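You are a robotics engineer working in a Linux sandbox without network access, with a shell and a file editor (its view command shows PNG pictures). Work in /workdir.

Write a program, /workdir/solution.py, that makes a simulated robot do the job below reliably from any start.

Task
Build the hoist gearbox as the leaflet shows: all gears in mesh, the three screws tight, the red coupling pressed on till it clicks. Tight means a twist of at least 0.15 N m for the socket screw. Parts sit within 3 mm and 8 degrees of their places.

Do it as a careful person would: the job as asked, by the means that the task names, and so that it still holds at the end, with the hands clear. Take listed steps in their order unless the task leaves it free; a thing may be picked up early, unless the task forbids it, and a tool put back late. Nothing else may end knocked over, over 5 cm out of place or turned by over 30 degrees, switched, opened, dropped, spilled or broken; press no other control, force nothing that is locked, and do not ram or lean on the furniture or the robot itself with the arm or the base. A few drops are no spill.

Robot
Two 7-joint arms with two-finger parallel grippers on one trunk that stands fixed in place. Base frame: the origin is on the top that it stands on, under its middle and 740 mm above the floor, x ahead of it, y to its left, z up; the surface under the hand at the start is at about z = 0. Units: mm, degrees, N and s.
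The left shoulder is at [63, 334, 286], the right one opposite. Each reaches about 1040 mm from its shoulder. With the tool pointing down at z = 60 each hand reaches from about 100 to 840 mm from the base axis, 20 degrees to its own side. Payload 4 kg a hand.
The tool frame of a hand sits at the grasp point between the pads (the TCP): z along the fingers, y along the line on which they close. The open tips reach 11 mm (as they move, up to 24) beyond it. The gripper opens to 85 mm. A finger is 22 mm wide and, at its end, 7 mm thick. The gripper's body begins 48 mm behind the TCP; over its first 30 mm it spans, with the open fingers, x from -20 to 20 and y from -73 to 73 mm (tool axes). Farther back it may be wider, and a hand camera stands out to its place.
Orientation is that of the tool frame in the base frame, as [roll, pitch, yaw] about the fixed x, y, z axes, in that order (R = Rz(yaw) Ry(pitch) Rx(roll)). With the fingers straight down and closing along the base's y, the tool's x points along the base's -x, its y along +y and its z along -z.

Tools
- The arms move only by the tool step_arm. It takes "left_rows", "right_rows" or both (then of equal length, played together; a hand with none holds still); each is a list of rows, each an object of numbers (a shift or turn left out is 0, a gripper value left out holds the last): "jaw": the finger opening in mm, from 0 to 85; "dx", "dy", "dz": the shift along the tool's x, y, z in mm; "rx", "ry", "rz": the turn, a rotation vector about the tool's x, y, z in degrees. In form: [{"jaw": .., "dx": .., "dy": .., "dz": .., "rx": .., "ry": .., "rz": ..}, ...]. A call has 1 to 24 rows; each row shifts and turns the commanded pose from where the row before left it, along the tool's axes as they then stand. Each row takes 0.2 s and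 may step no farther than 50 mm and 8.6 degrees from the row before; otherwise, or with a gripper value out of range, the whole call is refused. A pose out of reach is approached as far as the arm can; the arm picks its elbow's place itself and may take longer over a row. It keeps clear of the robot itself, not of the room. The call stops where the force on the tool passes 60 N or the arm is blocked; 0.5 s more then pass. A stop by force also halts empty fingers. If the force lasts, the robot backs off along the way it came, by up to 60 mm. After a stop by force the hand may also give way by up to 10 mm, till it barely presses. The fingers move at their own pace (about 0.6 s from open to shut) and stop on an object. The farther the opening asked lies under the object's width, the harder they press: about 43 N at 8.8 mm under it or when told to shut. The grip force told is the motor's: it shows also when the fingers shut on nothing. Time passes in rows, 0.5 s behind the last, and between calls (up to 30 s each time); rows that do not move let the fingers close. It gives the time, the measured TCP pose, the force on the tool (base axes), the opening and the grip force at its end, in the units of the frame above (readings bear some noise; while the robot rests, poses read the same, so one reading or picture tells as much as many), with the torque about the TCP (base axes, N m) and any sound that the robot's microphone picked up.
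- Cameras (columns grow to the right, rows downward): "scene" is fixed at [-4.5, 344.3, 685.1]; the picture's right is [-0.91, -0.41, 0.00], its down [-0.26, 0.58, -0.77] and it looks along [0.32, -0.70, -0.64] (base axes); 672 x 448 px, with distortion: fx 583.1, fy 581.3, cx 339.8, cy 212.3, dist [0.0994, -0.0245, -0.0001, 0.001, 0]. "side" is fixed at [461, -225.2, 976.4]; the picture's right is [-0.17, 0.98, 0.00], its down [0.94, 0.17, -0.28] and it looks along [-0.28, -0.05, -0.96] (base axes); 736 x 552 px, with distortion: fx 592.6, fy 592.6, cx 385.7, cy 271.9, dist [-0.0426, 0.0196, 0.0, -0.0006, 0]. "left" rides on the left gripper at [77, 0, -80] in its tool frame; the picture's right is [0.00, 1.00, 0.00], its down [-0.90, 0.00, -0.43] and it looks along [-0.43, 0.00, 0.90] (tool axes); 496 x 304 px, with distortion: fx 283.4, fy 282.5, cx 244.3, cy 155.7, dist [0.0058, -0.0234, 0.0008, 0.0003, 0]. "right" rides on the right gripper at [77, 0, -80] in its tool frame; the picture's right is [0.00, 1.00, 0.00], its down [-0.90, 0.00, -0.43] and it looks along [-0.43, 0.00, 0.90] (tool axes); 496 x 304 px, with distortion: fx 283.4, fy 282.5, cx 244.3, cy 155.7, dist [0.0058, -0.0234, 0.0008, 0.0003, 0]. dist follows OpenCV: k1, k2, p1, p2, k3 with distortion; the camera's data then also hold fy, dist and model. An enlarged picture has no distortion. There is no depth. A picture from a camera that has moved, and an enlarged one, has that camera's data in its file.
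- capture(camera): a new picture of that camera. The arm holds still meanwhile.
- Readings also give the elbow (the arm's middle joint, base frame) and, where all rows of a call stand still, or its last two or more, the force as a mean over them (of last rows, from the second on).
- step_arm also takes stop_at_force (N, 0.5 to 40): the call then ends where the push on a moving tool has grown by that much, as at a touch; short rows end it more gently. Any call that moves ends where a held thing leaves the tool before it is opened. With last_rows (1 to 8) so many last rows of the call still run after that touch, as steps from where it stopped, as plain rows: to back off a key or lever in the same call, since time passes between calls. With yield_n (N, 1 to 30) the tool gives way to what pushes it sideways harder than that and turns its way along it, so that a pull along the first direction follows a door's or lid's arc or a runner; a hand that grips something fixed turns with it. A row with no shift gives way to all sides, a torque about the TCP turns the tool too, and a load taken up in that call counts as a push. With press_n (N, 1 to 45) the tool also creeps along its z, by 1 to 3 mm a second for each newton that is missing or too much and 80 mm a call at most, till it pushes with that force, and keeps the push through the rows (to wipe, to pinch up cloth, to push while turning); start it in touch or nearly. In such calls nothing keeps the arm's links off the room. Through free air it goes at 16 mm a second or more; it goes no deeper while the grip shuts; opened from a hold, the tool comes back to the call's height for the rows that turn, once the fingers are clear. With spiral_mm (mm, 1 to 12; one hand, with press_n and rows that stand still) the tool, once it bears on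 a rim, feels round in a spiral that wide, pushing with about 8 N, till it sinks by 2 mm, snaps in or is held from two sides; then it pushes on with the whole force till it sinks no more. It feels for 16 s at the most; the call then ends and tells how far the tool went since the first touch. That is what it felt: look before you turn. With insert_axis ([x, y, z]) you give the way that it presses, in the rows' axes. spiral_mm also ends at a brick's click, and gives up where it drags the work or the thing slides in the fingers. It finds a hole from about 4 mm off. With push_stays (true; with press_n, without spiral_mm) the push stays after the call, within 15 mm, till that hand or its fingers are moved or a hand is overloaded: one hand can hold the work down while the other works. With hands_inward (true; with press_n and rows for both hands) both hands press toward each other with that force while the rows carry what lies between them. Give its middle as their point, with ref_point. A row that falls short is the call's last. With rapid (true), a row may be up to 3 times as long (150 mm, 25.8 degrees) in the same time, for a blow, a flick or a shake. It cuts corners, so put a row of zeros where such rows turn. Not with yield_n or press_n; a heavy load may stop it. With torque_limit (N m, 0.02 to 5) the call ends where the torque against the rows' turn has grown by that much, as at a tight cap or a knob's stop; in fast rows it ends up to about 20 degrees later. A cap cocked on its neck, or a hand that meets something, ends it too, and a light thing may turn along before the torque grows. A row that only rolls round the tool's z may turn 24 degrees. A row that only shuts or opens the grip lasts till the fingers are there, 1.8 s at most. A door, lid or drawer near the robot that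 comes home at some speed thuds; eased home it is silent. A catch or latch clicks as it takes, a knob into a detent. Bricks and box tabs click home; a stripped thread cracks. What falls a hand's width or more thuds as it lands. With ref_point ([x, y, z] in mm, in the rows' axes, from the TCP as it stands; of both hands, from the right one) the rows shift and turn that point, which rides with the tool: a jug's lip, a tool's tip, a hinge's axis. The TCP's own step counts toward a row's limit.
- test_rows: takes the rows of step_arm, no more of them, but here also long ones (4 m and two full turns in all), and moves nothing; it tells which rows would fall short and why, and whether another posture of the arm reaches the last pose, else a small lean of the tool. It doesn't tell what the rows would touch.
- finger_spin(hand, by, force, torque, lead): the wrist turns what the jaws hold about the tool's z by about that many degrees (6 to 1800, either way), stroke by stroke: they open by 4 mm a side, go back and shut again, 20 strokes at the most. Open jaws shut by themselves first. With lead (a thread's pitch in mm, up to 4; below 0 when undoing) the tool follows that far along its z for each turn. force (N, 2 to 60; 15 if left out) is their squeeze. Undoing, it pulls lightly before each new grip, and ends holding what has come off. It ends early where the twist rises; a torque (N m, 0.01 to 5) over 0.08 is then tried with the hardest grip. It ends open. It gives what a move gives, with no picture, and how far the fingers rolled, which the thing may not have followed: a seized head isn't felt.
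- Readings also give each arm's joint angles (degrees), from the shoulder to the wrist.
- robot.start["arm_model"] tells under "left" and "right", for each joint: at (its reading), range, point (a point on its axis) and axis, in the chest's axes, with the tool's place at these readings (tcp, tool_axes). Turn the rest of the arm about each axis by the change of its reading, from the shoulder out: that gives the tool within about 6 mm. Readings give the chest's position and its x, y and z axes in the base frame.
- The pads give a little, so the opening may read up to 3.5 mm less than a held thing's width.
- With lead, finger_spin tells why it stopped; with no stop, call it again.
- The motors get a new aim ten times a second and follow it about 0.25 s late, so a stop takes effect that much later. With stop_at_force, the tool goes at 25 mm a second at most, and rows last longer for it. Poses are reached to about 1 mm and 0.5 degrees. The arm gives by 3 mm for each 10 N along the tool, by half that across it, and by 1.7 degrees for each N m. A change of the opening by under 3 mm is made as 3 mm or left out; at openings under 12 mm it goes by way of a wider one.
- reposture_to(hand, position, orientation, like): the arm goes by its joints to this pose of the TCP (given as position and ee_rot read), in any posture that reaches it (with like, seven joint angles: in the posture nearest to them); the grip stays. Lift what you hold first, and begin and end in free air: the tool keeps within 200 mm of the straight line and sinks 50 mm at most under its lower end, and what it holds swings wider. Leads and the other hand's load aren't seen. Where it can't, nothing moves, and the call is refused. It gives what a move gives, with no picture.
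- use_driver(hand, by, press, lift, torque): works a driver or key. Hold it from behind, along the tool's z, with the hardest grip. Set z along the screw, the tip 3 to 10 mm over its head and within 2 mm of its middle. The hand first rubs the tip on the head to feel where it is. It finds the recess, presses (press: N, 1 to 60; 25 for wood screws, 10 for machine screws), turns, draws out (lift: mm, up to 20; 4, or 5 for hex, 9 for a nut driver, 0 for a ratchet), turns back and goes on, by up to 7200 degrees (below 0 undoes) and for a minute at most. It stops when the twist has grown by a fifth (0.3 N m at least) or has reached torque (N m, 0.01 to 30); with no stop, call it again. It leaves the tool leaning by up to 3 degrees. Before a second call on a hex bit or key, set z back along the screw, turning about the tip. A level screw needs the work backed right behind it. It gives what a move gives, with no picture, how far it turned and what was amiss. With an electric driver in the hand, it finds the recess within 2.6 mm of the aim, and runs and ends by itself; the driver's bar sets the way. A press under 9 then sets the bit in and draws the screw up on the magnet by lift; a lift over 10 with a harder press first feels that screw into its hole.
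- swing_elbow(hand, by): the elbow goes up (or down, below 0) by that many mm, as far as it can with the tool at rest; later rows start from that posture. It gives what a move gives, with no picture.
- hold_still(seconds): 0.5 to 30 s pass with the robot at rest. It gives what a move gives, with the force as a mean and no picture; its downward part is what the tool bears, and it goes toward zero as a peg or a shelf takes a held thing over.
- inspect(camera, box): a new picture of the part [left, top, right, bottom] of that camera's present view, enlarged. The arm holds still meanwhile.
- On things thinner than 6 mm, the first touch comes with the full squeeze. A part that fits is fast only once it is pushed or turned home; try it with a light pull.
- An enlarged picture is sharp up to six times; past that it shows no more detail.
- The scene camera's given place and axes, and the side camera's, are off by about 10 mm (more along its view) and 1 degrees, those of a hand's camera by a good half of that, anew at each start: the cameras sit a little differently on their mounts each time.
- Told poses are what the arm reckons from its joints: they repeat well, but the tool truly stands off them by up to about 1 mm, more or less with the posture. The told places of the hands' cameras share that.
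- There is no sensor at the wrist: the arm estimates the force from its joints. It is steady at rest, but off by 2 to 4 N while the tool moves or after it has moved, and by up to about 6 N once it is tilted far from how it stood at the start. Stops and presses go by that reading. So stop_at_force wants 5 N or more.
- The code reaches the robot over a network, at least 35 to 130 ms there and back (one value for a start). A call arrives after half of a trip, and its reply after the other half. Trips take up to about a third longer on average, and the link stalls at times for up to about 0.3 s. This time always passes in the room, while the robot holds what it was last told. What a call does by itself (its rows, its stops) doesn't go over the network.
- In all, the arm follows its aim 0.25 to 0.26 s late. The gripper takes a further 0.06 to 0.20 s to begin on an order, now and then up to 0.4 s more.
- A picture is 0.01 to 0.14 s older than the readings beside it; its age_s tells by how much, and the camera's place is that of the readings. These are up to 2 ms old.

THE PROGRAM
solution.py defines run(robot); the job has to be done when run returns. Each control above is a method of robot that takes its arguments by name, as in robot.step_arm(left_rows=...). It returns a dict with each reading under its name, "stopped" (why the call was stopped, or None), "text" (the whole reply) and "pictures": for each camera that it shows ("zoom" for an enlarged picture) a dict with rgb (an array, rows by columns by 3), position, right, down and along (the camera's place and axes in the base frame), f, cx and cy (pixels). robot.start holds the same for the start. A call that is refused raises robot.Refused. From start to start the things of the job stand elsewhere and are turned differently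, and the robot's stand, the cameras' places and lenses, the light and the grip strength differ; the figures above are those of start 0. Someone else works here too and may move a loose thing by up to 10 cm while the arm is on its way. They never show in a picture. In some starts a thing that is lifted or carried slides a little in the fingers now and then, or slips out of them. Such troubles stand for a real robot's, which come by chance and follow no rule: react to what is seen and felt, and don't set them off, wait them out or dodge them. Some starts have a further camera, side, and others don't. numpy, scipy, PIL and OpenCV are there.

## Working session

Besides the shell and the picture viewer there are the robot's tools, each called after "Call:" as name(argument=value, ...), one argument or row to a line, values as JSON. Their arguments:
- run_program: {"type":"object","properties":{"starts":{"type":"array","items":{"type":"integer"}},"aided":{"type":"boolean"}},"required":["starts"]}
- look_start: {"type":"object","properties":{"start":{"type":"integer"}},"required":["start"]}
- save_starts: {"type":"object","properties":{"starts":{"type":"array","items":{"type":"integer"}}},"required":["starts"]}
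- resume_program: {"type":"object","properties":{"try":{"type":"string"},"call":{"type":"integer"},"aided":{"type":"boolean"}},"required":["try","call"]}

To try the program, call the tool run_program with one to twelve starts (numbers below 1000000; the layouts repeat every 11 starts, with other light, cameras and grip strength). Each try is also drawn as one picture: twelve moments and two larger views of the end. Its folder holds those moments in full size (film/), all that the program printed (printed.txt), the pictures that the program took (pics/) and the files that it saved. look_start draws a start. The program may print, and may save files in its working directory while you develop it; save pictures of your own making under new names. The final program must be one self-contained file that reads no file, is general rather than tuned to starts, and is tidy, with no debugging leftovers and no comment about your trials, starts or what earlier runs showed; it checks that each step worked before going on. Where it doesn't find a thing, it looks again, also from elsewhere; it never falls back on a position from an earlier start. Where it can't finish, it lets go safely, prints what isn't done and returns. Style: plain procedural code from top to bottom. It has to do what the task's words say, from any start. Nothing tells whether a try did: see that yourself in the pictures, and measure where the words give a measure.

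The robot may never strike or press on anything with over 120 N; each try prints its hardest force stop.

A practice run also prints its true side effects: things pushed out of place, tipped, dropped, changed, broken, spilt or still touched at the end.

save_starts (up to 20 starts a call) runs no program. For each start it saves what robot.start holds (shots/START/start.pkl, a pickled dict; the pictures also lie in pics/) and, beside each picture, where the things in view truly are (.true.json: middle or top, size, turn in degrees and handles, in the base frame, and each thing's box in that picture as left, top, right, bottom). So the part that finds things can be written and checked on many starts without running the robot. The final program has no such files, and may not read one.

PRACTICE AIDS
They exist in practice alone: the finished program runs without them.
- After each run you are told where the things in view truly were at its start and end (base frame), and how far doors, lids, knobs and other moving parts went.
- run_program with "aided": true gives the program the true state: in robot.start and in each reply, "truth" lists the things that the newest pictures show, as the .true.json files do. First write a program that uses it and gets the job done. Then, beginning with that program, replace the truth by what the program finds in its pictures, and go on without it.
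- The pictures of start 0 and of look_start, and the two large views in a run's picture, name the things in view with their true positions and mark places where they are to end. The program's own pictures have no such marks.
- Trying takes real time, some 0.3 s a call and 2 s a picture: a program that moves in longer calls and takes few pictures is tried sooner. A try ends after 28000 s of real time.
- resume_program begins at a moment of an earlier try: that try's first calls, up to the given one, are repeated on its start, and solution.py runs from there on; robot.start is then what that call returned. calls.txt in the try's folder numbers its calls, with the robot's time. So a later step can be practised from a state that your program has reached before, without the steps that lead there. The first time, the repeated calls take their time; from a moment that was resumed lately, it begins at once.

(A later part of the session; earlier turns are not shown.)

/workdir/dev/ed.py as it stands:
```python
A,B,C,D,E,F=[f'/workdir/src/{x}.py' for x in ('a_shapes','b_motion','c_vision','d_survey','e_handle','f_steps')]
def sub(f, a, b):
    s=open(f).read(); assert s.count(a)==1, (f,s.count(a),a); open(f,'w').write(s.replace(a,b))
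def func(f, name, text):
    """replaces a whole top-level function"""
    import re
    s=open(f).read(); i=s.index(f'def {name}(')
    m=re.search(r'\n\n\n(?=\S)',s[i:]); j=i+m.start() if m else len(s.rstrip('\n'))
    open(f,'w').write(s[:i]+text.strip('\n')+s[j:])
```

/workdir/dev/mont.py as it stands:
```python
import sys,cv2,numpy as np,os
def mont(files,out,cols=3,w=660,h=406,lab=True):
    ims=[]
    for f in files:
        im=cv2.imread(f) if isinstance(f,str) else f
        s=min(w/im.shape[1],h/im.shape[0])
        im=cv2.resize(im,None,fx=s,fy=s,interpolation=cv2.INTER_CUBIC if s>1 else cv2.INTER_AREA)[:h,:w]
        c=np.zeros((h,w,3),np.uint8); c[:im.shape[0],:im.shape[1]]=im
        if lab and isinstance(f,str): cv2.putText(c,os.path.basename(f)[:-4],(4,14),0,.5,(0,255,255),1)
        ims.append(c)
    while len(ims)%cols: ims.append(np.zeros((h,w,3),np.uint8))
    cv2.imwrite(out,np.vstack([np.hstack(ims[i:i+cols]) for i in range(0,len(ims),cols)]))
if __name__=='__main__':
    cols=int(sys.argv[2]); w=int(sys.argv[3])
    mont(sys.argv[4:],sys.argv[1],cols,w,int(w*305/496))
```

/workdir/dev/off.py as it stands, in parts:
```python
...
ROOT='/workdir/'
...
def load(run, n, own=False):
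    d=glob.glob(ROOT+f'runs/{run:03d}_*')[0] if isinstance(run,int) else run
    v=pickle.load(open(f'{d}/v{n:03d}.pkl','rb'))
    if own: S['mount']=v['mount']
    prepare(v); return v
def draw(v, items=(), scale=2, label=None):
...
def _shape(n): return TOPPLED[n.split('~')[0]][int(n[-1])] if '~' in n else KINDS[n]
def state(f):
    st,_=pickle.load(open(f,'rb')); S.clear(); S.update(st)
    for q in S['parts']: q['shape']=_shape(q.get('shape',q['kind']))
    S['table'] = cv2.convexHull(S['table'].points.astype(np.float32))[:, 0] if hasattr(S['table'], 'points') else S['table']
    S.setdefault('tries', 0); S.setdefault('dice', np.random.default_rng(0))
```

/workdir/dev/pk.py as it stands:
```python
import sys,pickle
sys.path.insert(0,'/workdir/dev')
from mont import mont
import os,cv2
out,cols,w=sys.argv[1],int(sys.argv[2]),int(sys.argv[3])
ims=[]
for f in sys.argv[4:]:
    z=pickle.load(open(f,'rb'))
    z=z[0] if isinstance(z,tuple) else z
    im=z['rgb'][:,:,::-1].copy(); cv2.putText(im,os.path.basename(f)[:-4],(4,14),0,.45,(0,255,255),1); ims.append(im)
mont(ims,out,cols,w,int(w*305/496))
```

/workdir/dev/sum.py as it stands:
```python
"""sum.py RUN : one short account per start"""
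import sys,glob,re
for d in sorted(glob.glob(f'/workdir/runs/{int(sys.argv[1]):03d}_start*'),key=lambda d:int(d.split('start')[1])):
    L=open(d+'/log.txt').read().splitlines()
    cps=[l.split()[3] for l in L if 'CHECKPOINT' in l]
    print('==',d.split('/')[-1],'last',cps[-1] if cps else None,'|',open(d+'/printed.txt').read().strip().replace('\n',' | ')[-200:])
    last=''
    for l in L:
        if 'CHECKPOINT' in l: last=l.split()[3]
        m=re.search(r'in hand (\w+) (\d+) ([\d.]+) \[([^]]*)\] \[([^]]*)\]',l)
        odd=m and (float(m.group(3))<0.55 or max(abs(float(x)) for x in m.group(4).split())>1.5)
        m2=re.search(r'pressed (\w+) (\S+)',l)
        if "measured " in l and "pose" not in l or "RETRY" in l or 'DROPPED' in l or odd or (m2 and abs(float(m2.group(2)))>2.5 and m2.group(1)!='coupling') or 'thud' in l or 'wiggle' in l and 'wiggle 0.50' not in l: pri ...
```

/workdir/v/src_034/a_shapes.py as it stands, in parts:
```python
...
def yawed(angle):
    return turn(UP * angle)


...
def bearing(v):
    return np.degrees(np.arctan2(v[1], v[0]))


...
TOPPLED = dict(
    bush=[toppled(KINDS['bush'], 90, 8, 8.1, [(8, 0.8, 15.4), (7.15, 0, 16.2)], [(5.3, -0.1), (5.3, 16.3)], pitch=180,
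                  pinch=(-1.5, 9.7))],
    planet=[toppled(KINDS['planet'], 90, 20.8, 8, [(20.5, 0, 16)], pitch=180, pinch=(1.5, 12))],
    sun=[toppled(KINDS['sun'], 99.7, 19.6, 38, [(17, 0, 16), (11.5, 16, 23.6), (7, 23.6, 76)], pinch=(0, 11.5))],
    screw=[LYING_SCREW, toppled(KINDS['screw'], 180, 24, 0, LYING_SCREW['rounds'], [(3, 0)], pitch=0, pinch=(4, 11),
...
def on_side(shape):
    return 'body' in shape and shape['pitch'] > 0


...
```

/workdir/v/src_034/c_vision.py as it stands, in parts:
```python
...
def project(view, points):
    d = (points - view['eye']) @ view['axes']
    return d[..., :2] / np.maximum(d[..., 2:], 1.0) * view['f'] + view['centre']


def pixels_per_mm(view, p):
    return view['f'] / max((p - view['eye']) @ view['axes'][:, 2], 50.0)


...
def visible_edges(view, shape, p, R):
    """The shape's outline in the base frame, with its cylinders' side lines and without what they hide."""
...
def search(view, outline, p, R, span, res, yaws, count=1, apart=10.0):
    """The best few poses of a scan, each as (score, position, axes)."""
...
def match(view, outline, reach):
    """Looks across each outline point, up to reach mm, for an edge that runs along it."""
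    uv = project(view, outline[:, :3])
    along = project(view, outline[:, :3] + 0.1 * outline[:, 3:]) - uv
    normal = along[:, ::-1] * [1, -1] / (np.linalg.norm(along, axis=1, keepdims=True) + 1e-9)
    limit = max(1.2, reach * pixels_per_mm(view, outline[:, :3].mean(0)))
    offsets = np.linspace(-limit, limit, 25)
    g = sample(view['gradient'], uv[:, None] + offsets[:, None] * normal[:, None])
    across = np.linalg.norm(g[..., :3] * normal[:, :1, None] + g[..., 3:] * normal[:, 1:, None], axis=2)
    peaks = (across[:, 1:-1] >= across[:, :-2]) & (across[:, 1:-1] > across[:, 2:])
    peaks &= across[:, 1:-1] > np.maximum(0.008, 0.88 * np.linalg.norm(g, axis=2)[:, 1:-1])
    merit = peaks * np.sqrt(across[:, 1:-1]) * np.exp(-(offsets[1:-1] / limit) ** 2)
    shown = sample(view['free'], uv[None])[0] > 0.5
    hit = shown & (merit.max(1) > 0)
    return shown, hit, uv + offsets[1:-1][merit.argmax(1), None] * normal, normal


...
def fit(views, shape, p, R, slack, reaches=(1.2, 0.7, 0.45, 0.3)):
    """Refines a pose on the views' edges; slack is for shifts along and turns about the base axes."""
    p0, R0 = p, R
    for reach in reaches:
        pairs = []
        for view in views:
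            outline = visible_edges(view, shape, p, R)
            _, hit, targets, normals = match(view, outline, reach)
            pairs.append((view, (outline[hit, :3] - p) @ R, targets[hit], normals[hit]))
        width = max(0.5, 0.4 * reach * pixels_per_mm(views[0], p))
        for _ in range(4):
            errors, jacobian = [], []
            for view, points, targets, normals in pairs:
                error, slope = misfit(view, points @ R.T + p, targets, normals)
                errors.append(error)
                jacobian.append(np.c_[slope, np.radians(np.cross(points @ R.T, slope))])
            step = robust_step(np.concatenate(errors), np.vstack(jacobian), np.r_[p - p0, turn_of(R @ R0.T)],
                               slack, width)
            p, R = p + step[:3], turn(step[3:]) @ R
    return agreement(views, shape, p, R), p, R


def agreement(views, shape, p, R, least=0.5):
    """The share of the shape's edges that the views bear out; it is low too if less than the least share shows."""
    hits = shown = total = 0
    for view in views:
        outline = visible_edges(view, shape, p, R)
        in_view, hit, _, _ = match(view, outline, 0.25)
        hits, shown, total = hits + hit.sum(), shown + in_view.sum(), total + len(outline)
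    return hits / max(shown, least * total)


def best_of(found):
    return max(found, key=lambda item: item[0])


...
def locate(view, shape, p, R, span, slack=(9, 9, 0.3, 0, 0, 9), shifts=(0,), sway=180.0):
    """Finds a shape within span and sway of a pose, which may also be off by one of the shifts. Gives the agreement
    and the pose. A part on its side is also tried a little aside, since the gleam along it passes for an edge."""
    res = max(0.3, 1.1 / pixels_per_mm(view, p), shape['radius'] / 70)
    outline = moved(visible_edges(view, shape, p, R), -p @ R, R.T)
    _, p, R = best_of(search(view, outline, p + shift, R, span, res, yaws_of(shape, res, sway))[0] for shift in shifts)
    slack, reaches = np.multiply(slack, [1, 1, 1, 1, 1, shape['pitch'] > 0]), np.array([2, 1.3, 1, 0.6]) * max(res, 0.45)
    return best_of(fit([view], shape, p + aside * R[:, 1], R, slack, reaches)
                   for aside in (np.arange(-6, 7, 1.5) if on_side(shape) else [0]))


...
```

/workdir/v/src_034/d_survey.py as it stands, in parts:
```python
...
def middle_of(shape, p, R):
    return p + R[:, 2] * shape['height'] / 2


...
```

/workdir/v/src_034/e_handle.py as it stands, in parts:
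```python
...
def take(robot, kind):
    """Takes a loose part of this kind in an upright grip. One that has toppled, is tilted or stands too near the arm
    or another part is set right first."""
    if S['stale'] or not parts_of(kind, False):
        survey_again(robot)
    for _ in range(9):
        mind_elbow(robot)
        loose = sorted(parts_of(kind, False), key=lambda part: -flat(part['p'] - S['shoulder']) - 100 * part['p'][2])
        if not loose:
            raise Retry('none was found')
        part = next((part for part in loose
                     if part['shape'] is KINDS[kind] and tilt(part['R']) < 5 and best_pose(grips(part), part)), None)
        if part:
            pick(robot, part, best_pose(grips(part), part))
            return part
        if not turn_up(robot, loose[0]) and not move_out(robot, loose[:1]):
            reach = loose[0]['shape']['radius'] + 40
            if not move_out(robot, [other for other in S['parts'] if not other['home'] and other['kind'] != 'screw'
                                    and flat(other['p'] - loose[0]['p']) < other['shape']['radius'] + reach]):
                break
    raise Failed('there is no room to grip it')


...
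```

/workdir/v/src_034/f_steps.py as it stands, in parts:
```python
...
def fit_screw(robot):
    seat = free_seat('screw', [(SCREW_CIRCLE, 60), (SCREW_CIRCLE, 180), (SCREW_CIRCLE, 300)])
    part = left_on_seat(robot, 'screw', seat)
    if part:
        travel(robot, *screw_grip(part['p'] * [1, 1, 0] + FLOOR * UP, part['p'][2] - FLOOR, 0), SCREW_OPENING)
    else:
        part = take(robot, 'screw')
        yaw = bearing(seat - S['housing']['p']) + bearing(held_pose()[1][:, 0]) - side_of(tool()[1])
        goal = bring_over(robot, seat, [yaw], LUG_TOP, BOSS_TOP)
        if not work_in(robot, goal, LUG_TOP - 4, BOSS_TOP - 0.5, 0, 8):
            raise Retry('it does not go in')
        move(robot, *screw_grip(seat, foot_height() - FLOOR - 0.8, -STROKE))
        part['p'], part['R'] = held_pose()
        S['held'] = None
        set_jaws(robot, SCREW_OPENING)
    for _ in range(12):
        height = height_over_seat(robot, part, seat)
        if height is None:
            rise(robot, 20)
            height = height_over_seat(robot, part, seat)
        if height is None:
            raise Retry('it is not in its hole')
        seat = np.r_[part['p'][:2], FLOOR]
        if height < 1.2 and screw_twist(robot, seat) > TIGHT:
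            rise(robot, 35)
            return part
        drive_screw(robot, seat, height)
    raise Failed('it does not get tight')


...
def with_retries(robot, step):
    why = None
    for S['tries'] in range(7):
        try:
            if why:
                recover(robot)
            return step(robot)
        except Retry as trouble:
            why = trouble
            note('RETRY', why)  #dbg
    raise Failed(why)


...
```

```bash
cd /workdir && python3 dev/sum.py 34 | cut -c1-150 | grep -v "measured.* 0\.[0-4]" | head -90
```

```text
== 034_start3 last coupling1 | The gearbox is built. | 1638 112
     survey [74 t116] RETRY it is no longer where it was
     bush4 [227 t346] in hand ring 86 0.41 [ 1.78  0.26 -0.01] [ 0.17 -0.11  0.9 ]
     bush4 [227 t346] RETRY it has slid in the fingers
     ring1 [318 t495] RETRY it slipped out of the fingers
     ring1 [318 t495] DROPPED planet [ 330.5 -403.2   41.8]
     planet1 [398 t628] RETRY it slipped out of the fingers
     planet1 [398 t628] DROPPED planet [ 335.3 -366.2   95.7]
     drop628.5 [458 t737] pressed planet 9.94
== 034_start9 last coupling1 | The gearbox is built. | 1251 47
== 034_start23 last screw2 | Stopped: it does not get tight. Not fitted: screw, coupling | 1826 45
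     ring1 [216 t327] pressed planet 11.14
     ring1 [221 t334] pressed planet 9.84
== 034_start28 last drop183.6 | Stopped: there is no room to grip it. Not fitted: bush, ring, planet, sun, cover, screw, coupling | 508 121
     bush1 [120 t184] RETRY it slipped out of the fingers
     bush1 [120 t184] DROPPED bush [287.8 -89.7  94.4]
     drop183.6 [180 t301] measured bush~0 85 0.65 [ 281.93 -105.64   16.51] -46.35 2.50
     drop183.6 [189 t316] RETRY the grip missed
     drop183.6 [249 t402] measured bush~0 122 0.61 [278.38 -98.97  16.  ] -35.66 1.79
== 034_start41 last coupling1 | The gearbox is built. | 1328 47
== 034_start42 last coupling1 | The gearbox is built. | 1262 51
     planet1 [272 t412] pressed planet 10.04
== 034_start43 last drop1830.9 | t hand): the force on the tool changed by as much as was asked; the commanded pose now lies on the row's line, as far
     survey [76 t126] RETRY something is in the way
     ring1 [310 t527] pressed planet 9.44
     planet1 [338 t576] RETRY it slipped out of the fingers
     planet1 [338 t576] DROPPED planet [239.6 -60.8  96.2]
     drop576.3 [431 t780] RETRY the hand did not get to its place (stopped in row 5 (right hand): the force on the tool changed by as much as was aske
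     drop576.3 [521 t1005] RETRY the hand did not get to its place (stopped in row 5 (right hand): the force on the tool changed by as much as was ask
     drop576.3 [600 t1189] RETRY the hand did not get to its place (stopped in row 5 (right hand): the force on the tool changed by as much as was ask
     drop576.3 [689 t1406] RETRY the hand did not get to its place (stopped in row 5 (right hand): the force on the tool changed by as much as was ask
     drop576.3 [768 t1587] in hand planet 275 0.32 [ 3.39  0.35 -0.03] [-0.   -0.04  2.62]
     drop576.3 [768 t1587] RETRY it has slid in the fingers
     drop576.3 [867 t1822] RETRY the hand did not get to its place (stopped in row 5 (right hand): the force on the tool changed by as much as was ask
     drop576.3 [870 t1831] RETRY it slipped out of the fingers
     drop576.3 [870 t1831] DROPPED planet [ 321.8 -399.2   60.5]
== 034_start44 last coupling1 | The gearbox is built. | 1307 50
     ring1 [230 t367] pressed planet 10.34
== 034_start45 last coupling1 | The gearbox is built. | 1325 57
     screw2 [484 t934] RETRY it slipped out of the fingers
     screw2 [484 t934] DROPPED screw [ 345.  -143.6   99.9]
== 034_start46 last coupling1 | The gearbox is built. | 1488 122
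     survey [75 t122] RETRY something is in the way
     ring1 [268 t437] RETRY it slipped out of the fingers
     ring1 [268 t437] DROPPED planet [  77.5 -102.6   79.8]
     planet1 [362 t578] in hand planet 120 0.88 [2.72 0.   0.39] [ 0.05  0.14 -0.12]
     planet1 [362 t578] RETRY it has slid in the fingers
== 034_start47 last coupling1 | The gearbox is built. | 1273 72
     screw3 [518 t1096] RETRY it is no longer where it was
== 034_start48 last coupling1 | The gearbox is built. | 2017 49
```

```bash
cd /workdir && sed -n '/CHECKPOINT screw1/,$p' runs/034_start23/log.txt | cut -c1-170 | tail -42
```

```text
[401 t709] CHECKPOINT screw1 call 401
[403 t711] examine screw 86 0.94 [ 394.53 -116.07   10.33] 0.00 True
[406 t715] grip screw lean 0.00 twist -12.39 off [-0.14 -0.31 -0.07] [-0.24 -0.35  0.03] 12.70
[410 t723] in hand screw 87 0.80 [-0.11  0.24  0.  ] [0.04 0.04 0.  ]
[413 t729] over [-0.14  0.22 -0.16] [ 0.06 -0.06  0.12]
[414 t730] push 8 False [172.43 -90.4   24.36] [2.8, -0.5, 3.1]
[417 t733] seated screw 88 0.95 [0.12 0.24 8.73] [  0.24   0.03 135.7 ]
[428 t799] seated screw 89 0.95 [-0.05 -0.11  3.85] [  0.23  -0.02 135.7 ]
[439 t868] seated screw 90 0.90 [-0.05 -0.13  1.12] [  0.17  -0.03 135.7 ]
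[452 t879] twists 0.12 [ 0.38  0.28  0.31  0.23  0.1   0.09 -0.08 -0.14 -0.11 -0.17]
[453 t880] CHECKPOINT screw2 call 453
[456 t887] examine screw 91 0.93 [394.4  -76.34  10.11] -0.00 True
[460 t893] grip screw lean 0.00 twist 2.78 off [-0.21  0.27  0.2 ] [ 0.07  0.25 -0.7 ] 12.70
[463 t898] in hand screw 92 0.85 [ 0.21  0.23 -0.  ] [0.02 0.1  0.  ]
[469 t906] over [-0.11  0.06  0.31] [-0.13  0.02  0.22]
[470 t908] push 8 True [ 295.75 -162.41   25.32] [-1.6, 2.4, 0.9]
[471 t909] push 8 True [ 295.75 -162.41   25.32] [-1.7, 2.6, 1.2]
[474 t912] seated screw 93 0.82 [-0.24 -0.01  9.23] [  -0.02   -0.14 -123.9 ]
[485 t977] seated screw 94 0.80 [-0.1   0.    4.24] [  -0.06   -0.13 -123.9 ]
   #491 stopped in row 24 (right hand): the held thing left the tool; the commanded pose is now the measured one
[493 t1020] seated screw 95 0.85 [0.08 0.02 1.88] [  -0.07   -0.12 -123.9 ]
[502 t1068] seated screw 96 0.92 [-0.28 -0.01  1.57] [  -0.05   -0.17 -123.9 ]
[510 t1110] seated screw 97 0.95 [0.16 0.03 2.  ] [  -0.12   -0.17 -123.9 ]
[519 t1161] seated screw 98 0.89 [0.09 0.02 1.54] [  -0.05   -0.17 -123.9 ]
[527 t1204] seated screw 99 0.88 [0.01 0.01 1.66] [  -0.01   -0.12 -123.9 ]
[535 t1246] seated screw 100 0.91 [-0.14  0.    1.81] [  -0.08   -0.16 -123.9 ]
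[544 t1293] seated screw 101 0.91 [0.09 0.03 1.86] [  -0.07   -0.15 -123.9 ]
[553 t1341] seated screw 102 0.92 [-0.01  0.01  1.78] [  -0.08   -0.17 -123.9 ]
[562 t1386] seated screw 103 0.93 [0.1  0.03 1.69] [  -0.05   -0.19 -123.9 ]
[571 t1433] seated screw 104 0.92 [-0.29 -0.01  1.82] [  -0.06   -0.17 -123.9 ]
```

```bash
cd /workdir && grep -v -e 'examine' runs/034_start28/log.txt | sed -n '/DROPPED/,$p' | sed 's/np.float64//g' | cut -c1-190 | head -30; echo; sed -n '/DROPPED/,/RETRY/p' runs/034_start43/log.txt | grep -v 'examine' | sed 's/np.float64//g' | cut -c1-190 | head -40; grep -B6 "something is in" runs/034_start4[36]/log.txt | cut -c1-170
```

```text
[120 t184] DROPPED bush [287.8 -89.7  94.4]
[120 t184] CHECKPOINT drop183.6 call 120
[124 t188] seated bush 49 0.13 [ 1.24 -1.31  6.32] [ 0.   -0.06 19.83]
[168 t238] suspects cover [[324.0, -282.0], [313.0, -272.0], [325.0, -268.0], [313.0, -277.0], [322.0, -280.0], [328.0, -281.0], [303.0, -295.0], [332.0, -283.0], [377.0, -258.0]]
[170 t242] identify cover 80 [ 323.89 -281.6    26.99] [('cover', (0.8), 0), ('cover', (0.43), 13), ('cover', (0.43), 1), ('cover', (0.43), 13)]
[172 t276] measured cover 81 0.81 [ 323.87 -282.04    0.49] -0.37 0.00
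[172 t276] suspects bush [[392.0, -13.0]]
[174 t282] identify bush 82 [391.89 -12.9   10.  ] [('bush~0', (0.53), 7), ('bush~0', (0.46), 1), ('bush~0', (0.39), 1), ('bush~0', (0.37), 30)]
[176 t287] measured bush 83 0.35 [398.32 -32.28  19.16] -1.74 12.20
[178 t291] identify bush 84 [254.75 -90.28  28.  ] [('bush~0', (0.74), 3), ('bush~0', (0.71), 0), ('bush~0', (0.63), 10), ('bush~0', (0.61), 3)]
[180 t301] measured bush~0 85 0.65 [ 281.93 -105.64   16.51] -46.35 2.50
[187 t315] grip bush~0 lean 44.00 twist 91.70 off [-0.27 -0.44  0.19] [-0.16 -0.44 -0.12] 0.00
[189 t316] RETRY the grip missed
[241 t378] suspects bush [[392.0, -13.0]]
[243 t382] identify bush 119 [392.49 -13.1   10.  ] [('bush~0', (0.41), 1), ('bush~0', (0.4), 1), ('bush~0', (0.39), 27), ('bush', (0.37), 16)]
[245 t389] measured bush 120 0.33 [390.61 -29.    15.52] 1.96 26.78
[247 t392] identify bush 121 [254.75 -90.28  28.  ] [('bush~0', (0.63), 0), ('bush~0', (0.59), 1), ('bush~0', (0.57), 1), ('bush~0', (0.56), 10)]
[249 t402] measured bush~0 122 0.61 [278.38 -98.97  16.  ] -35.66 1.79

[338 t576] DROPPED planet [239.6 -60.8  96.2]
[338 t576] CHECKPOINT drop576.3 call 338
[342 t581] seated planet 97 0.20 [-1.25  0.95 17.02] [ 0.03  0.01 27.94]
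[370 t614] suspects planet [[448.0, -90.0], [445.0, -75.0]]
[372 t619] identify planet 116 [447.61 -90.01  10.  ] [('planet~0', (0.49), 12), ('planet~0', (0.43), 28), ('planet~0', (0.42), 13), ('planet~0', (0.41), 2)]
[374 t630] measured planet~0 117 0.40 [ 442.26 -101.24    3.41] -91.55 3.04
[376 t635] identify planet 118 [255.72 -90.32  28.  ] [('planet', (0.74), 28), ('planet', (0.71), 30), ('planet', (0.69), 29), ('planet', (0.59), 28)]
[378 t657] measured planet 119 0.25 [261.55 -65.22  37.26] 6.81 30.36
[400 t695] suspects planet [[448.0, -90.0], [447.0, -85.0], [445.0, -75.0], [223.0, -576.0]]
[402 t698] identify planet 128 [ 222.82 -576.27   10.  ] [('planet', (0.16), 29), ('planet', (0.12), 14), ('planet', (0.12), 28), ('planet', (0.11), 14)]
[404 t710] identify planet 129 [255.72 -90.32  28.  ] [('planet', (0.78), 28), ('planet', (0.74), 29), ('planet', (0.7), 28), ('planet', (0.57), 29)]
[406 t732] measured planet~0 130 0.36 [ 212.22 -117.06   23.41] 36.10 13.24
[414 t749] grip planet lean 28.00 twist 5.43 off [ 0.21  0.29 -0.72] [ 0.23  0.32 -0.96] 41.50
[418 t761] push 8 False [ 320.61 -398.22   -0.39] [-2.6, -0.7, 2.4]
[427 t772] grip planet lean 0.00 twist 6.88 off [ 0.11 -0.71 -0.09] [ 0.01 -0.7  -0.19] 41.50
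[430 t778] in hand planet 133 1.00 [ 0.58  0.33 -0.  ] [0.03 0.07 0.08]
[431 t780] RETRY the hand did not get to its place (stopped in row 5 (right hand): the force on the tool changed by as much as was asked; the commanded pose now lies on the row's line, as fa
[870 t1831] DROPPED planet [ 321.8 -399.2   60.5]
[870 t1831] CHECKPOINT drop1830.9 call 870
runs/034_start43/log.txt-[65 t109] examine ring 38 1.00 [ 359.47 -448.     -0.83] -1.70 True
runs/034_start43/log.txt-[65 t109] CHECKPOINT survey call 65
runs/034_start43/log.txt-[68 t113] examine bush 39 0.95 [ 262.13 -236.55    0.4 ] -0.00 True
runs/034_start43/log.txt-[71 t118] grip bush lean 10.00 twist -4.78 off [ 0.03  1.03 -0.11] [ 0.12  1.06 -0.13] 16.10
runs/034_start43/log.txt-[75 t126] push 8 True [ 301.7  -206.53   25.79] [-2.5, -2.1, 1.0]
runs/034_start43/log.txt-[76 t126] in hand bush 40 0.97 [-0.03  0.54  0.01] [-0.12  0.25  0.02]
runs/034_start43/log.txt:[76 t126] RETRY something is in the way
--
runs/034_start46/log.txt-[63 t104] examine ring 36 1.00 [ 377.05 -462.47   -0.58] -3.95 True
runs/034_start46/log.txt-[63 t104] CHECKPOINT survey call 63
runs/034_start46/log.txt-[66 t108] examine bush 37 0.92 [ 252.15 -228.24    0.28] 0.00 True
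runs/034_start46/log.txt-[70 t114] grip bush lean 10.00 twist 2.05 off [-0.28  0.44  0.73] [-0.38  0.39  0.65] 16.00
runs/034_start46/log.txt-[74 t122] push 8 True [ 299.99 -208.64   15.99] [-0.9, 2.1, 0.1]
runs/034_start46/log.txt-[75 t122] in hand bush 38 0.97 [-0.22 -0.08  0.04] [ 0.04 -0.04 -0.01]
runs/034_start46/log.txt:[75 t122] RETRY something is in the way
```

```bash
cd /workdir && R=runs/034_start43; Q=runs/034_start28; python3 dev/pk.py v/m.png 4 400 $R/v097.pkl $R/v11{8,9}.pkl $R/v133.pkl $Q/v08{4,5,6}.pkl $Q/v122.pkl
```

```text
(no output)
```

View /workdir/v/m.png

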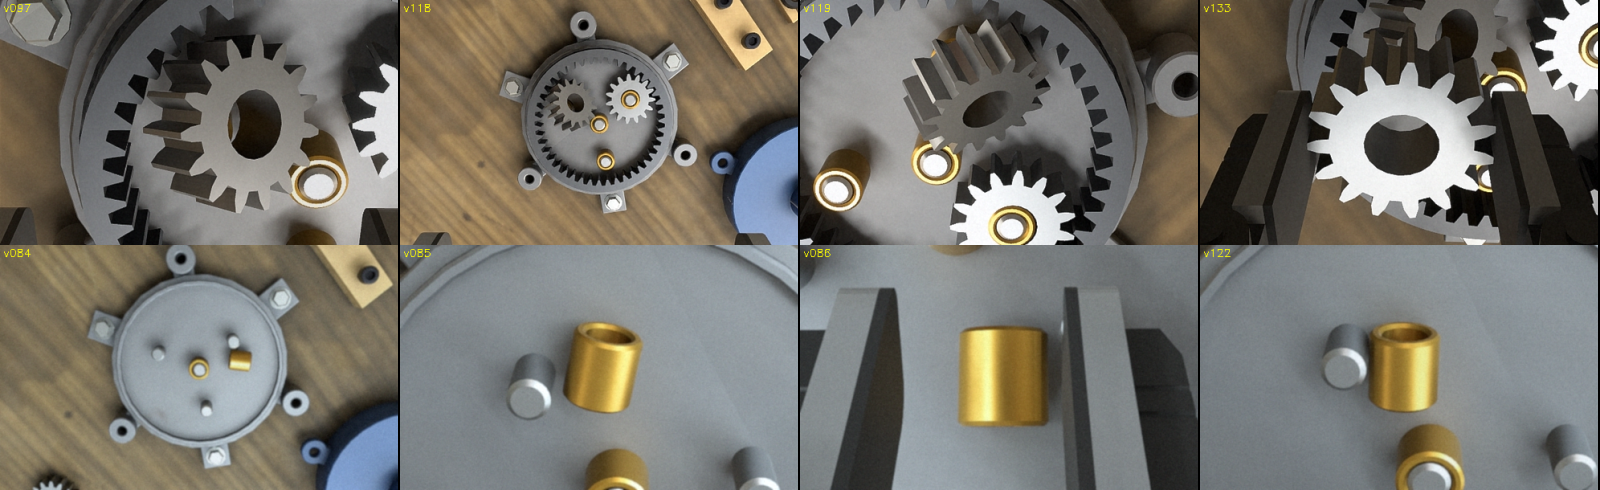

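```bash
cd /workdir && sed -n '/measured bush~0 85/,/RETRY/p' runs/034_start28/full.txt | cut -c1-250; sed -n '/examine bush~0 43/,/RETRY/p' runs/030_start27/full.txt | cut -c1-250; cd dev; cat > y4.py <<'E'
from off import *
state(ROOT+'runs/034_start28/state_drop183.6.pkl')
v=load(ROOT+'runs/034_start28',86,True); sh=TOPPLED['bush'][0]
s,p,R=locate(v,sh,np.array([281.93,-105.64,16.51]),yawed(-46.35),6,sway=12); print(s,p,bearing(R[:,0]))
mont([draw(v,[(sh,p,R)],2)],ROOT+'v/m.png',1,744,456)
E
python3 y4.py
```

```text
[180 t301] measured bush~0 85 0.65 [ 281.93 -105.64   16.51] -46.35 2.50
   #181 [290.6, -117.6, 87.9] [-173.6, -42.0, 124.1] F[-0.2, 1.1, -1.8] T[-0.25, 0.09, 0.22] o21.5 g0.0 j[-32, 65, -68, 118, 25, 46, 82]  
   #182 [291.4, -117.7, 84.9] [-179.8, -44.0, 133.5] F[-0.8, 2.7, -2.5] T[-0.44, 0.04, 0.18] o21.5 g0.2 j[-33, 68, -69, 117, 27, 47, 87]  
[183 t308] examine bush~0 86 0.73 [ 284.84 -104.72   16.56] -46.20 True
   #184 [297.3, -116.6, 65.6] [-179.8, -43.9, 133.5] F[-2.5, 1.9, -0.1] T[-0.58, -0.25, 0.11] o21.5 g0.1 j[-32, 70, -67, 116, 28, 46, 88]  
   #185 [295.8, -116.8, 64.7] [-179.8, -43.9, 133.5] F[-1.5, 0.9, -1.2] T[-0.24, -0.31, 0.12] o21.5 g0.1 j[-32, 70, -67, 117, 29, 46, 88]  
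   #186 [296.0, -117.0, 47.1] [179.6, -44.0, 134.0] F[-0.2, 1.8, -0.5] T[-0.37, -0.01, 0.24] o21.5 g0.0 j[-31, 72, -65, 117, 30, 44, 89] {'stop_at_force': 9} 
   #187 [296.1, -117.1, 47.4] [179.6, -44.1, 134.0] F[1.4, 1.9, -0.3] T[-0.36, 0.19, 0.35] o0.0 g37.0 j[-31, 72, -65, 117, 30, 44, 89]  
[187 t315] grip bush~0 lean 44.00 twist 91.70 off [-0.27 -0.44  0.19] [-0.16 -0.44 -0.12] 0.00
   #188 [296.0, -117.0, 47.3] [179.6, -44.1, 134.0] F[0.2, 2.4, -1.9] T[-0.44, 0.17, 0.34] o20.7 g0.1 j[-31, 72, -65, 117, 30, 44, 89]  
   #189 [296.2, -116.9, 61.2] [179.6, -44.0, 134.0] F[-1.9, 0.6, -2.6] T[-0.18, -0.1, -0.05] o20.7 g0.2 j[-32, 71, -67, 117, 30, 46, 88]  
[189 t316] RETRY the grip missed
[550 t1098] examine bush~0 43 0.77 [ 311.64 -426.45   -0.02] -110.31 True
   #551 [304.1, -445.1, 42.2] [-179.9, -50.1, 69.9] F[0.9, -2.4, -0.2] T[0.36, 0.28, 0.13] o23.5 g0.1 j[-78, 53, -18, 120, -28, 49, 158]  
   #552 [304.1, -445.7, 26.1] [-179.9, -50.1, 70.0] F[1.7, -4.1, -0.2] T[0.54, 0.32, 0.34] o23.5 g0.0 j[-80, 56, -21, 119, -25, 46, 156] {'stop_at_force': 9} 
   #553 [304.0, -445.7, 25.9] [-179.9, -50.1, 69.9] F[1.3, -3.2, -1.4] T[0.6, 0.18, 0.24] o0.0 g37.0 j[-80, 56, -21, 119, -25, 46, 156]  stopped in row 1 (right hand): the held thing left the tool; the commanded pose is now the measured one
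[553 t1102] grip bush~0 lean 50.00 twist 94.84 off [ 0.03 -0.39 -1.1 ] [-0.15 -0.49 -0.99] 0.00
   #554 [304.0, -445.7, 25.9] [-179.9, -50.1, 69.9] F[1.3, -3.2, -1.6] T[0.62, 0.16, 0.23] o24.1 g0.1 j[-80, 56, -21, 119, -25, 46, 156]  
   #555 [303.9, -445.3, 39.5] [-179.9, -50.0, 69.9] F[0.3, -2.6, -0.7] T[0.43, 0.11, -0.02] o24.1 g0.2 j[-80, 54, -21, 120, -25, 47, 155]  
[555 t1104] RETRY the grip missed
0.7424242424242424 [ 284.84 -104.73   16.56] -46.22670919187289
```

View /workdir/v/m.png

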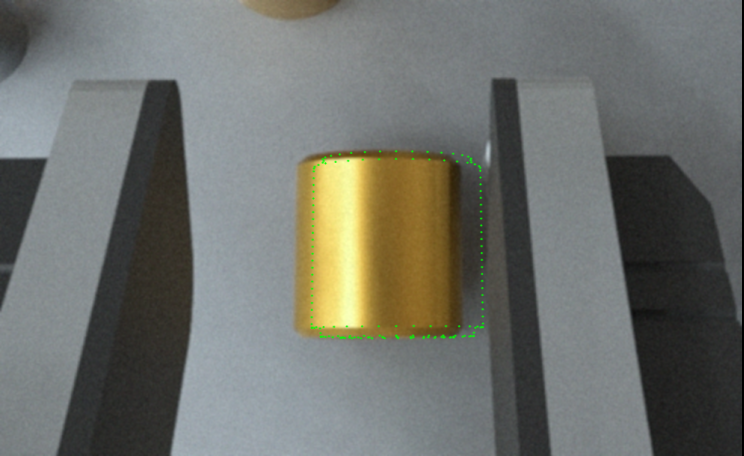

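```bash
cd /workdir && python3 - <<'E'
import glob,re,numpy as np
for f in sorted(glob.glob('runs/0*/log.txt')):
    g=None
    for l in open(f):
        m=re.match(r'\[(\d+) t(\d+)\] grip (\S+)',l)
        if m: g=(int(m.group(1)),int(m.group(2)))
        m=re.match(r'\[(\d+) t(\d+)\] DROPPED (\w+) \[([^]]*)\]',l)
        if m and g:
            p=np.array(m.group(4).split(),float)
            print(f.split('/')[1],m.group(3),'calls',int(m.group(1))-g[0],'dt',int(m.group(2))-g[1],p,'from housing',round(np.hypot(p[0]-255,p[1]+90)))
E
grep -h "in hand" runs/0{2,3}*/log.txt | awk '{print $5}' | sort | uniq -c;  grep -h -B1 "has slid" runs/02[0-8]*/log.txt runs/03[2-4]*/log.txt | grep "in hand" | cut -c1-80
```

```text
022_start3 sun calls 2 dt 4 [ 158.8 -519.4  118.9] from housing 440
024_start1 planet calls 2 dt 3 [ 331.2 -372.4   96.4] from housing 292
024_start1 planet calls 2 dt 2 [ 329.9 -351.3   96. ] from housing 272
024_start1 screw calls 2 dt 4 [ 345.  -142.1   99.7] from housing 104
024_start23 screw calls 2 dt 2 [ 298.5 -169.2   93.9] from housing 90
024_start25 planet calls 2 dt 5 [ 314.7 -152.4   94.8] from housing 86
024_start25 sun calls 9 dt 18 [ 140.6 -501.4  189.6] from housing 427
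025_start1 coupling calls 2 dt 4 [ 342.2 -354.5  119.5] from housing 279
025_start25 sun calls 2 dt 3 [ 197.9 -525.    91.7] from housing 439
032_start1 coupling calls 2 dt 4 [ 280.3 -171.4  124.3] from housing 85
032_start1 coupling calls 2 dt 3 [ 311.8 -235.5  118.6] from housing 156
033_start25 coupling calls 2 dt 5 [ 289.9 -187.5  114.2] from housing 104
034_start28 bush calls 2 dt 6 [287.8 -89.7  94.4] from housing 33
034_start3 planet calls 1 dt 1 [ 330.5 -403.2   41.8] from housing 322
034_start3 planet calls 2 dt 3 [ 335.3 -366.2   95.7] from housing 288
034_start43 planet calls 2 dt 6 [239.6 -60.8  96.2] from housing 33
034_start43 planet calls 8 dt 19 [ 321.8 -399.2   60.5] from housing 316
034_start45 screw calls 2 dt 4 [ 345.  -143.6   99.9] from housing 105
034_start46 planet calls 2 dt 2 [  77.5 -102.6   79.8] from housing 178
    183 bush
     39 coupling
     48 cover
    130 planet
     43 ring
    105 screw
     46 sun
[345 t513] in hand cover 77 0.37 [ 1.99 -2.62  0.13] [ 0.1  -0.08 -0.59]
[447 t855] in hand screw 29 0.65 [ 2.97 -0.14  0.  ] [ 0.01  0.03 -0.  ]
[227 t346] in hand ring 86 0.41 [ 1.78  0.26 -0.01] [ 0.17 -0.11  0.9 ]
[768 t1587] in hand planet 275 0.32 [ 3.39  0.35 -0.03] [-0.   -0.04  2.62]
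[362 t578] in hand planet 120 0.88 [2.72 0.   0.39] [ 0.05  0.14 -0.12]
```

```bash
cd /workdir/dev && python3 - <<'E'
from ed import *
sub(F,"if height < 1.2 and screw_twist","if height < 2.8 and screw_twist")
sub(F,"range(7):","range(9):")
sub(C,'''    """Looks across each outline point, up to reach mm, for an edge that runs along it."""''',
'''    """Looks across each outline point, up to reach mm, for an edge that runs along it.
    Gives which points are in view, how strong an edge each has, where that is, and the way across it."""''')
sub(C,'''    hit = shown & (merit.max(1) > 0)
    return shown, hit, uv''','''    return shown, shown * merit.max(1), uv''')
sub(C,'''            _, hit, targets, normals = match(view, outline, reach)
''','''            _, strength, targets, normals = match(view, outline, reach)
            hit = strength > 0
''')
sub(C,'''        in_view, hit, _, _ = match(view, outline, 0.25)
        hits, shown, total = hits + hit.sum(),''','''        in_view, strength, _, _ = match(view, outline, 0.25)
        hits, shown, total = hits + (strength > 0).sum(),''')
sub(C,'''def best_of(''','''def sharpness(view, shape, p, R):
    return np.minimum(match(view, visible_edges(view, shape, p, R), 0.25)[1] ** 2, 0.06).mean()


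def best_of(''')
sub(C,'''    return best_of(fit([view], shape, p + aside * R[:, 1], R, slack, reaches)
                   for aside in (np.arange(-6, 7, 1.5) if on_side(shape) else [0]))
''','''    asides = np.arange(-6, 7, 1.5) if on_side(shape) else [0]
    return max((fit([view], shape, p + aside * R[:, 1], R, slack, reaches) for aside in asides),
               key=lambda found: sharpness(view, shape, *found[1:]))
''')
E
cat > y5.py <<'E'
from off import *
ims=[]
for d in sorted(glob.glob(ROOT+'runs/03[0-4]_*')):
    for l in open(d+'/log.txt'):
        m=re.search(r'examine (\w+~0) (\d+) ([\d.]+) \[([^]]*)\] (\S+)',l)
        if m:
            sh=_shape(m.group(1)) if 0 else TOPPLED[m.group(1)[:-2]][0]; v=load(d,int(m.group(2)),True); p0=np.array(m.group(4).split(),float); R0=yawed(float(m.group(5)))
            out=[locate(v,sh,p0+R0@np.array(o),R0,6,sway=12) for o in ((0,0,0),(1,2.2,0),(-1.5,-2.7,0))]
            print(d[-11:],m.group(1),m.group(2),m.group(3),*[f'{s:.2f} {((p-p0)@R0)[:2]}' for s,p,R in out])
            s,p,R=out[0]; im=draw(v,[(sh,p,R)],3); c=(project(v,middle_of(sh,p,R))*3); h=int(3*pixels_per_mm(v,p)*sh['radius']*1.3)
            im=cv2.getRectSubPix(im,(2*h,2*h),tuple(map(float,c))); g=(im[...,1]>240)&(im[...,2]<60); im[cv2.dilate(g.astype(np.uint8),np.ones((max(2,h//60),)*2))>0]=(0,255,0); ims.append(im)
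mont(ims,ROOT+'v/m.png',7,228,228)
E
python3 y5.py
```

```text
030_start27 bush~0 42 0.80 0.80 [-0. -0.] 0.81 [-0.01  0.01] 0.80 [-0. -0.]
030_start27 bush~0 43 0.77 0.77 [-0.  0.] 0.77 [-0.    0.01] 0.76 [ 0. -0.]
030_start27 bush~0 86 0.84 0.85 [ 0.01 -0.01] 0.84 [ 0.01 -0.  ] 0.85 [ 0.01 -0.01]
030_start27 bush~0 87 0.80 0.80 [ 0.01 -0.02] 0.80 [-0.   -0.01] 0.80 [ 0.01 -0.02]
030_start27 bush~0 91 0.80 0.82 [ 0.01 -0.01] 0.83 [-0.01 -0.  ] 0.82 [ 0.01 -0.01]
030_start27 sun~0 151 0.64 0.65 [0.19 0.  ] 0.65 [ 0.41 -0.  ] 0.64 [0.01 0.01]
030_start27 sun~0 152 0.73 0.73 [-0.07  0.01] 0.73 [-0.07  0.01] 0.73 [-0.07  0.01]
031_start27 sun~0 0 0.66 0.65 [0.03 0.  ] 0.66 [ 0.01 -0.  ] 0.65 [0.03 0.  ]
031_start27 sun~0 1 0.74 0.73 [-0.02 -0.  ] 0.74 [-0.02 -0.  ] 0.74 [-0.02  0.  ]
031_start27 screw~0 13 0.64 0.63 [ 0.14 -0.01] 0.64 [ 0.14 -0.  ] 0.63 [ 0.14 -0.01]
031_start27 screw~0 14 0.69 0.69 [-0.01  0.  ] 0.73 [-0.03  0.  ] 0.69 [-0.01  0.  ]
031_start27 screw~0 21 0.65 0.70 [-0.01  0.  ] 0.68 [-0.02  0.  ] 0.70 [-0.01  0.  ]
031_start27 coupling~0 27 0.50 0.50 [-0.18  0.01] 0.50 [-0.19  0.01] 0.50 [-0.22  0.01]
031_start27 coupling~0 28 0.61 0.61 [-0.03 -0.  ] 0.60 [-0.02 -0.  ] 0.59 [0.18 0.01]
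/032_start1 coupling~0 12 0.56 0.57 [-0.15 -0.01] 0.56 [-0.18 -0.02] 0.56 [-0.29 -0.04]
/032_start1 coupling~0 13 0.56 0.57 [-0.03  0.  ] 0.57 [-0.05  0.  ] 0.57 [-0.02  0.  ]
/032_start1 coupling~0 27 0.56 0.55 [-0.16  0.  ] 0.56 [-0.16  0.  ] 0.55 [-0.18  0.  ]
/032_start1 coupling~0 28 0.57 0.56 [-0.05  0.01] 0.57 [-0.05  0.  ] 0.56 [-0.05  0.01]
/032_start1 coupling~0 42 0.64 0.67 [ 0.17 -0.  ] 0.66 [ 0.17 -0.  ] 0.67 [ 0.18 -0.  ]
/032_start1 coupling~0 43 0.59 0.61 [-0.06  0.01] 0.60 [-0.06  0.01] 0.61 [-0.05  0.02]
033_start25 sun~0 16 0.81 0.82 [-0.12  0.  ] 0.81 [-0.08  0.  ] 0.82 [-0.02 -0.  ]
033_start25 coupling~0 60 0.60 0.61 [0.06 0.  ] 0.62 [0.03 0.  ] 0.60 [0.06 0.  ]
033_start25 coupling~0 61 0.59 0.60 [-0.01  0.  ] 0.60 [-0.05  0.  ] 0.60 [-0.02  0.01]
034_start28 bush~0 86 0.73 0.69 [-0.01 -1.57] 0.69 [-0.02 -1.57] 0.69 [-0.01 -1.57]
```

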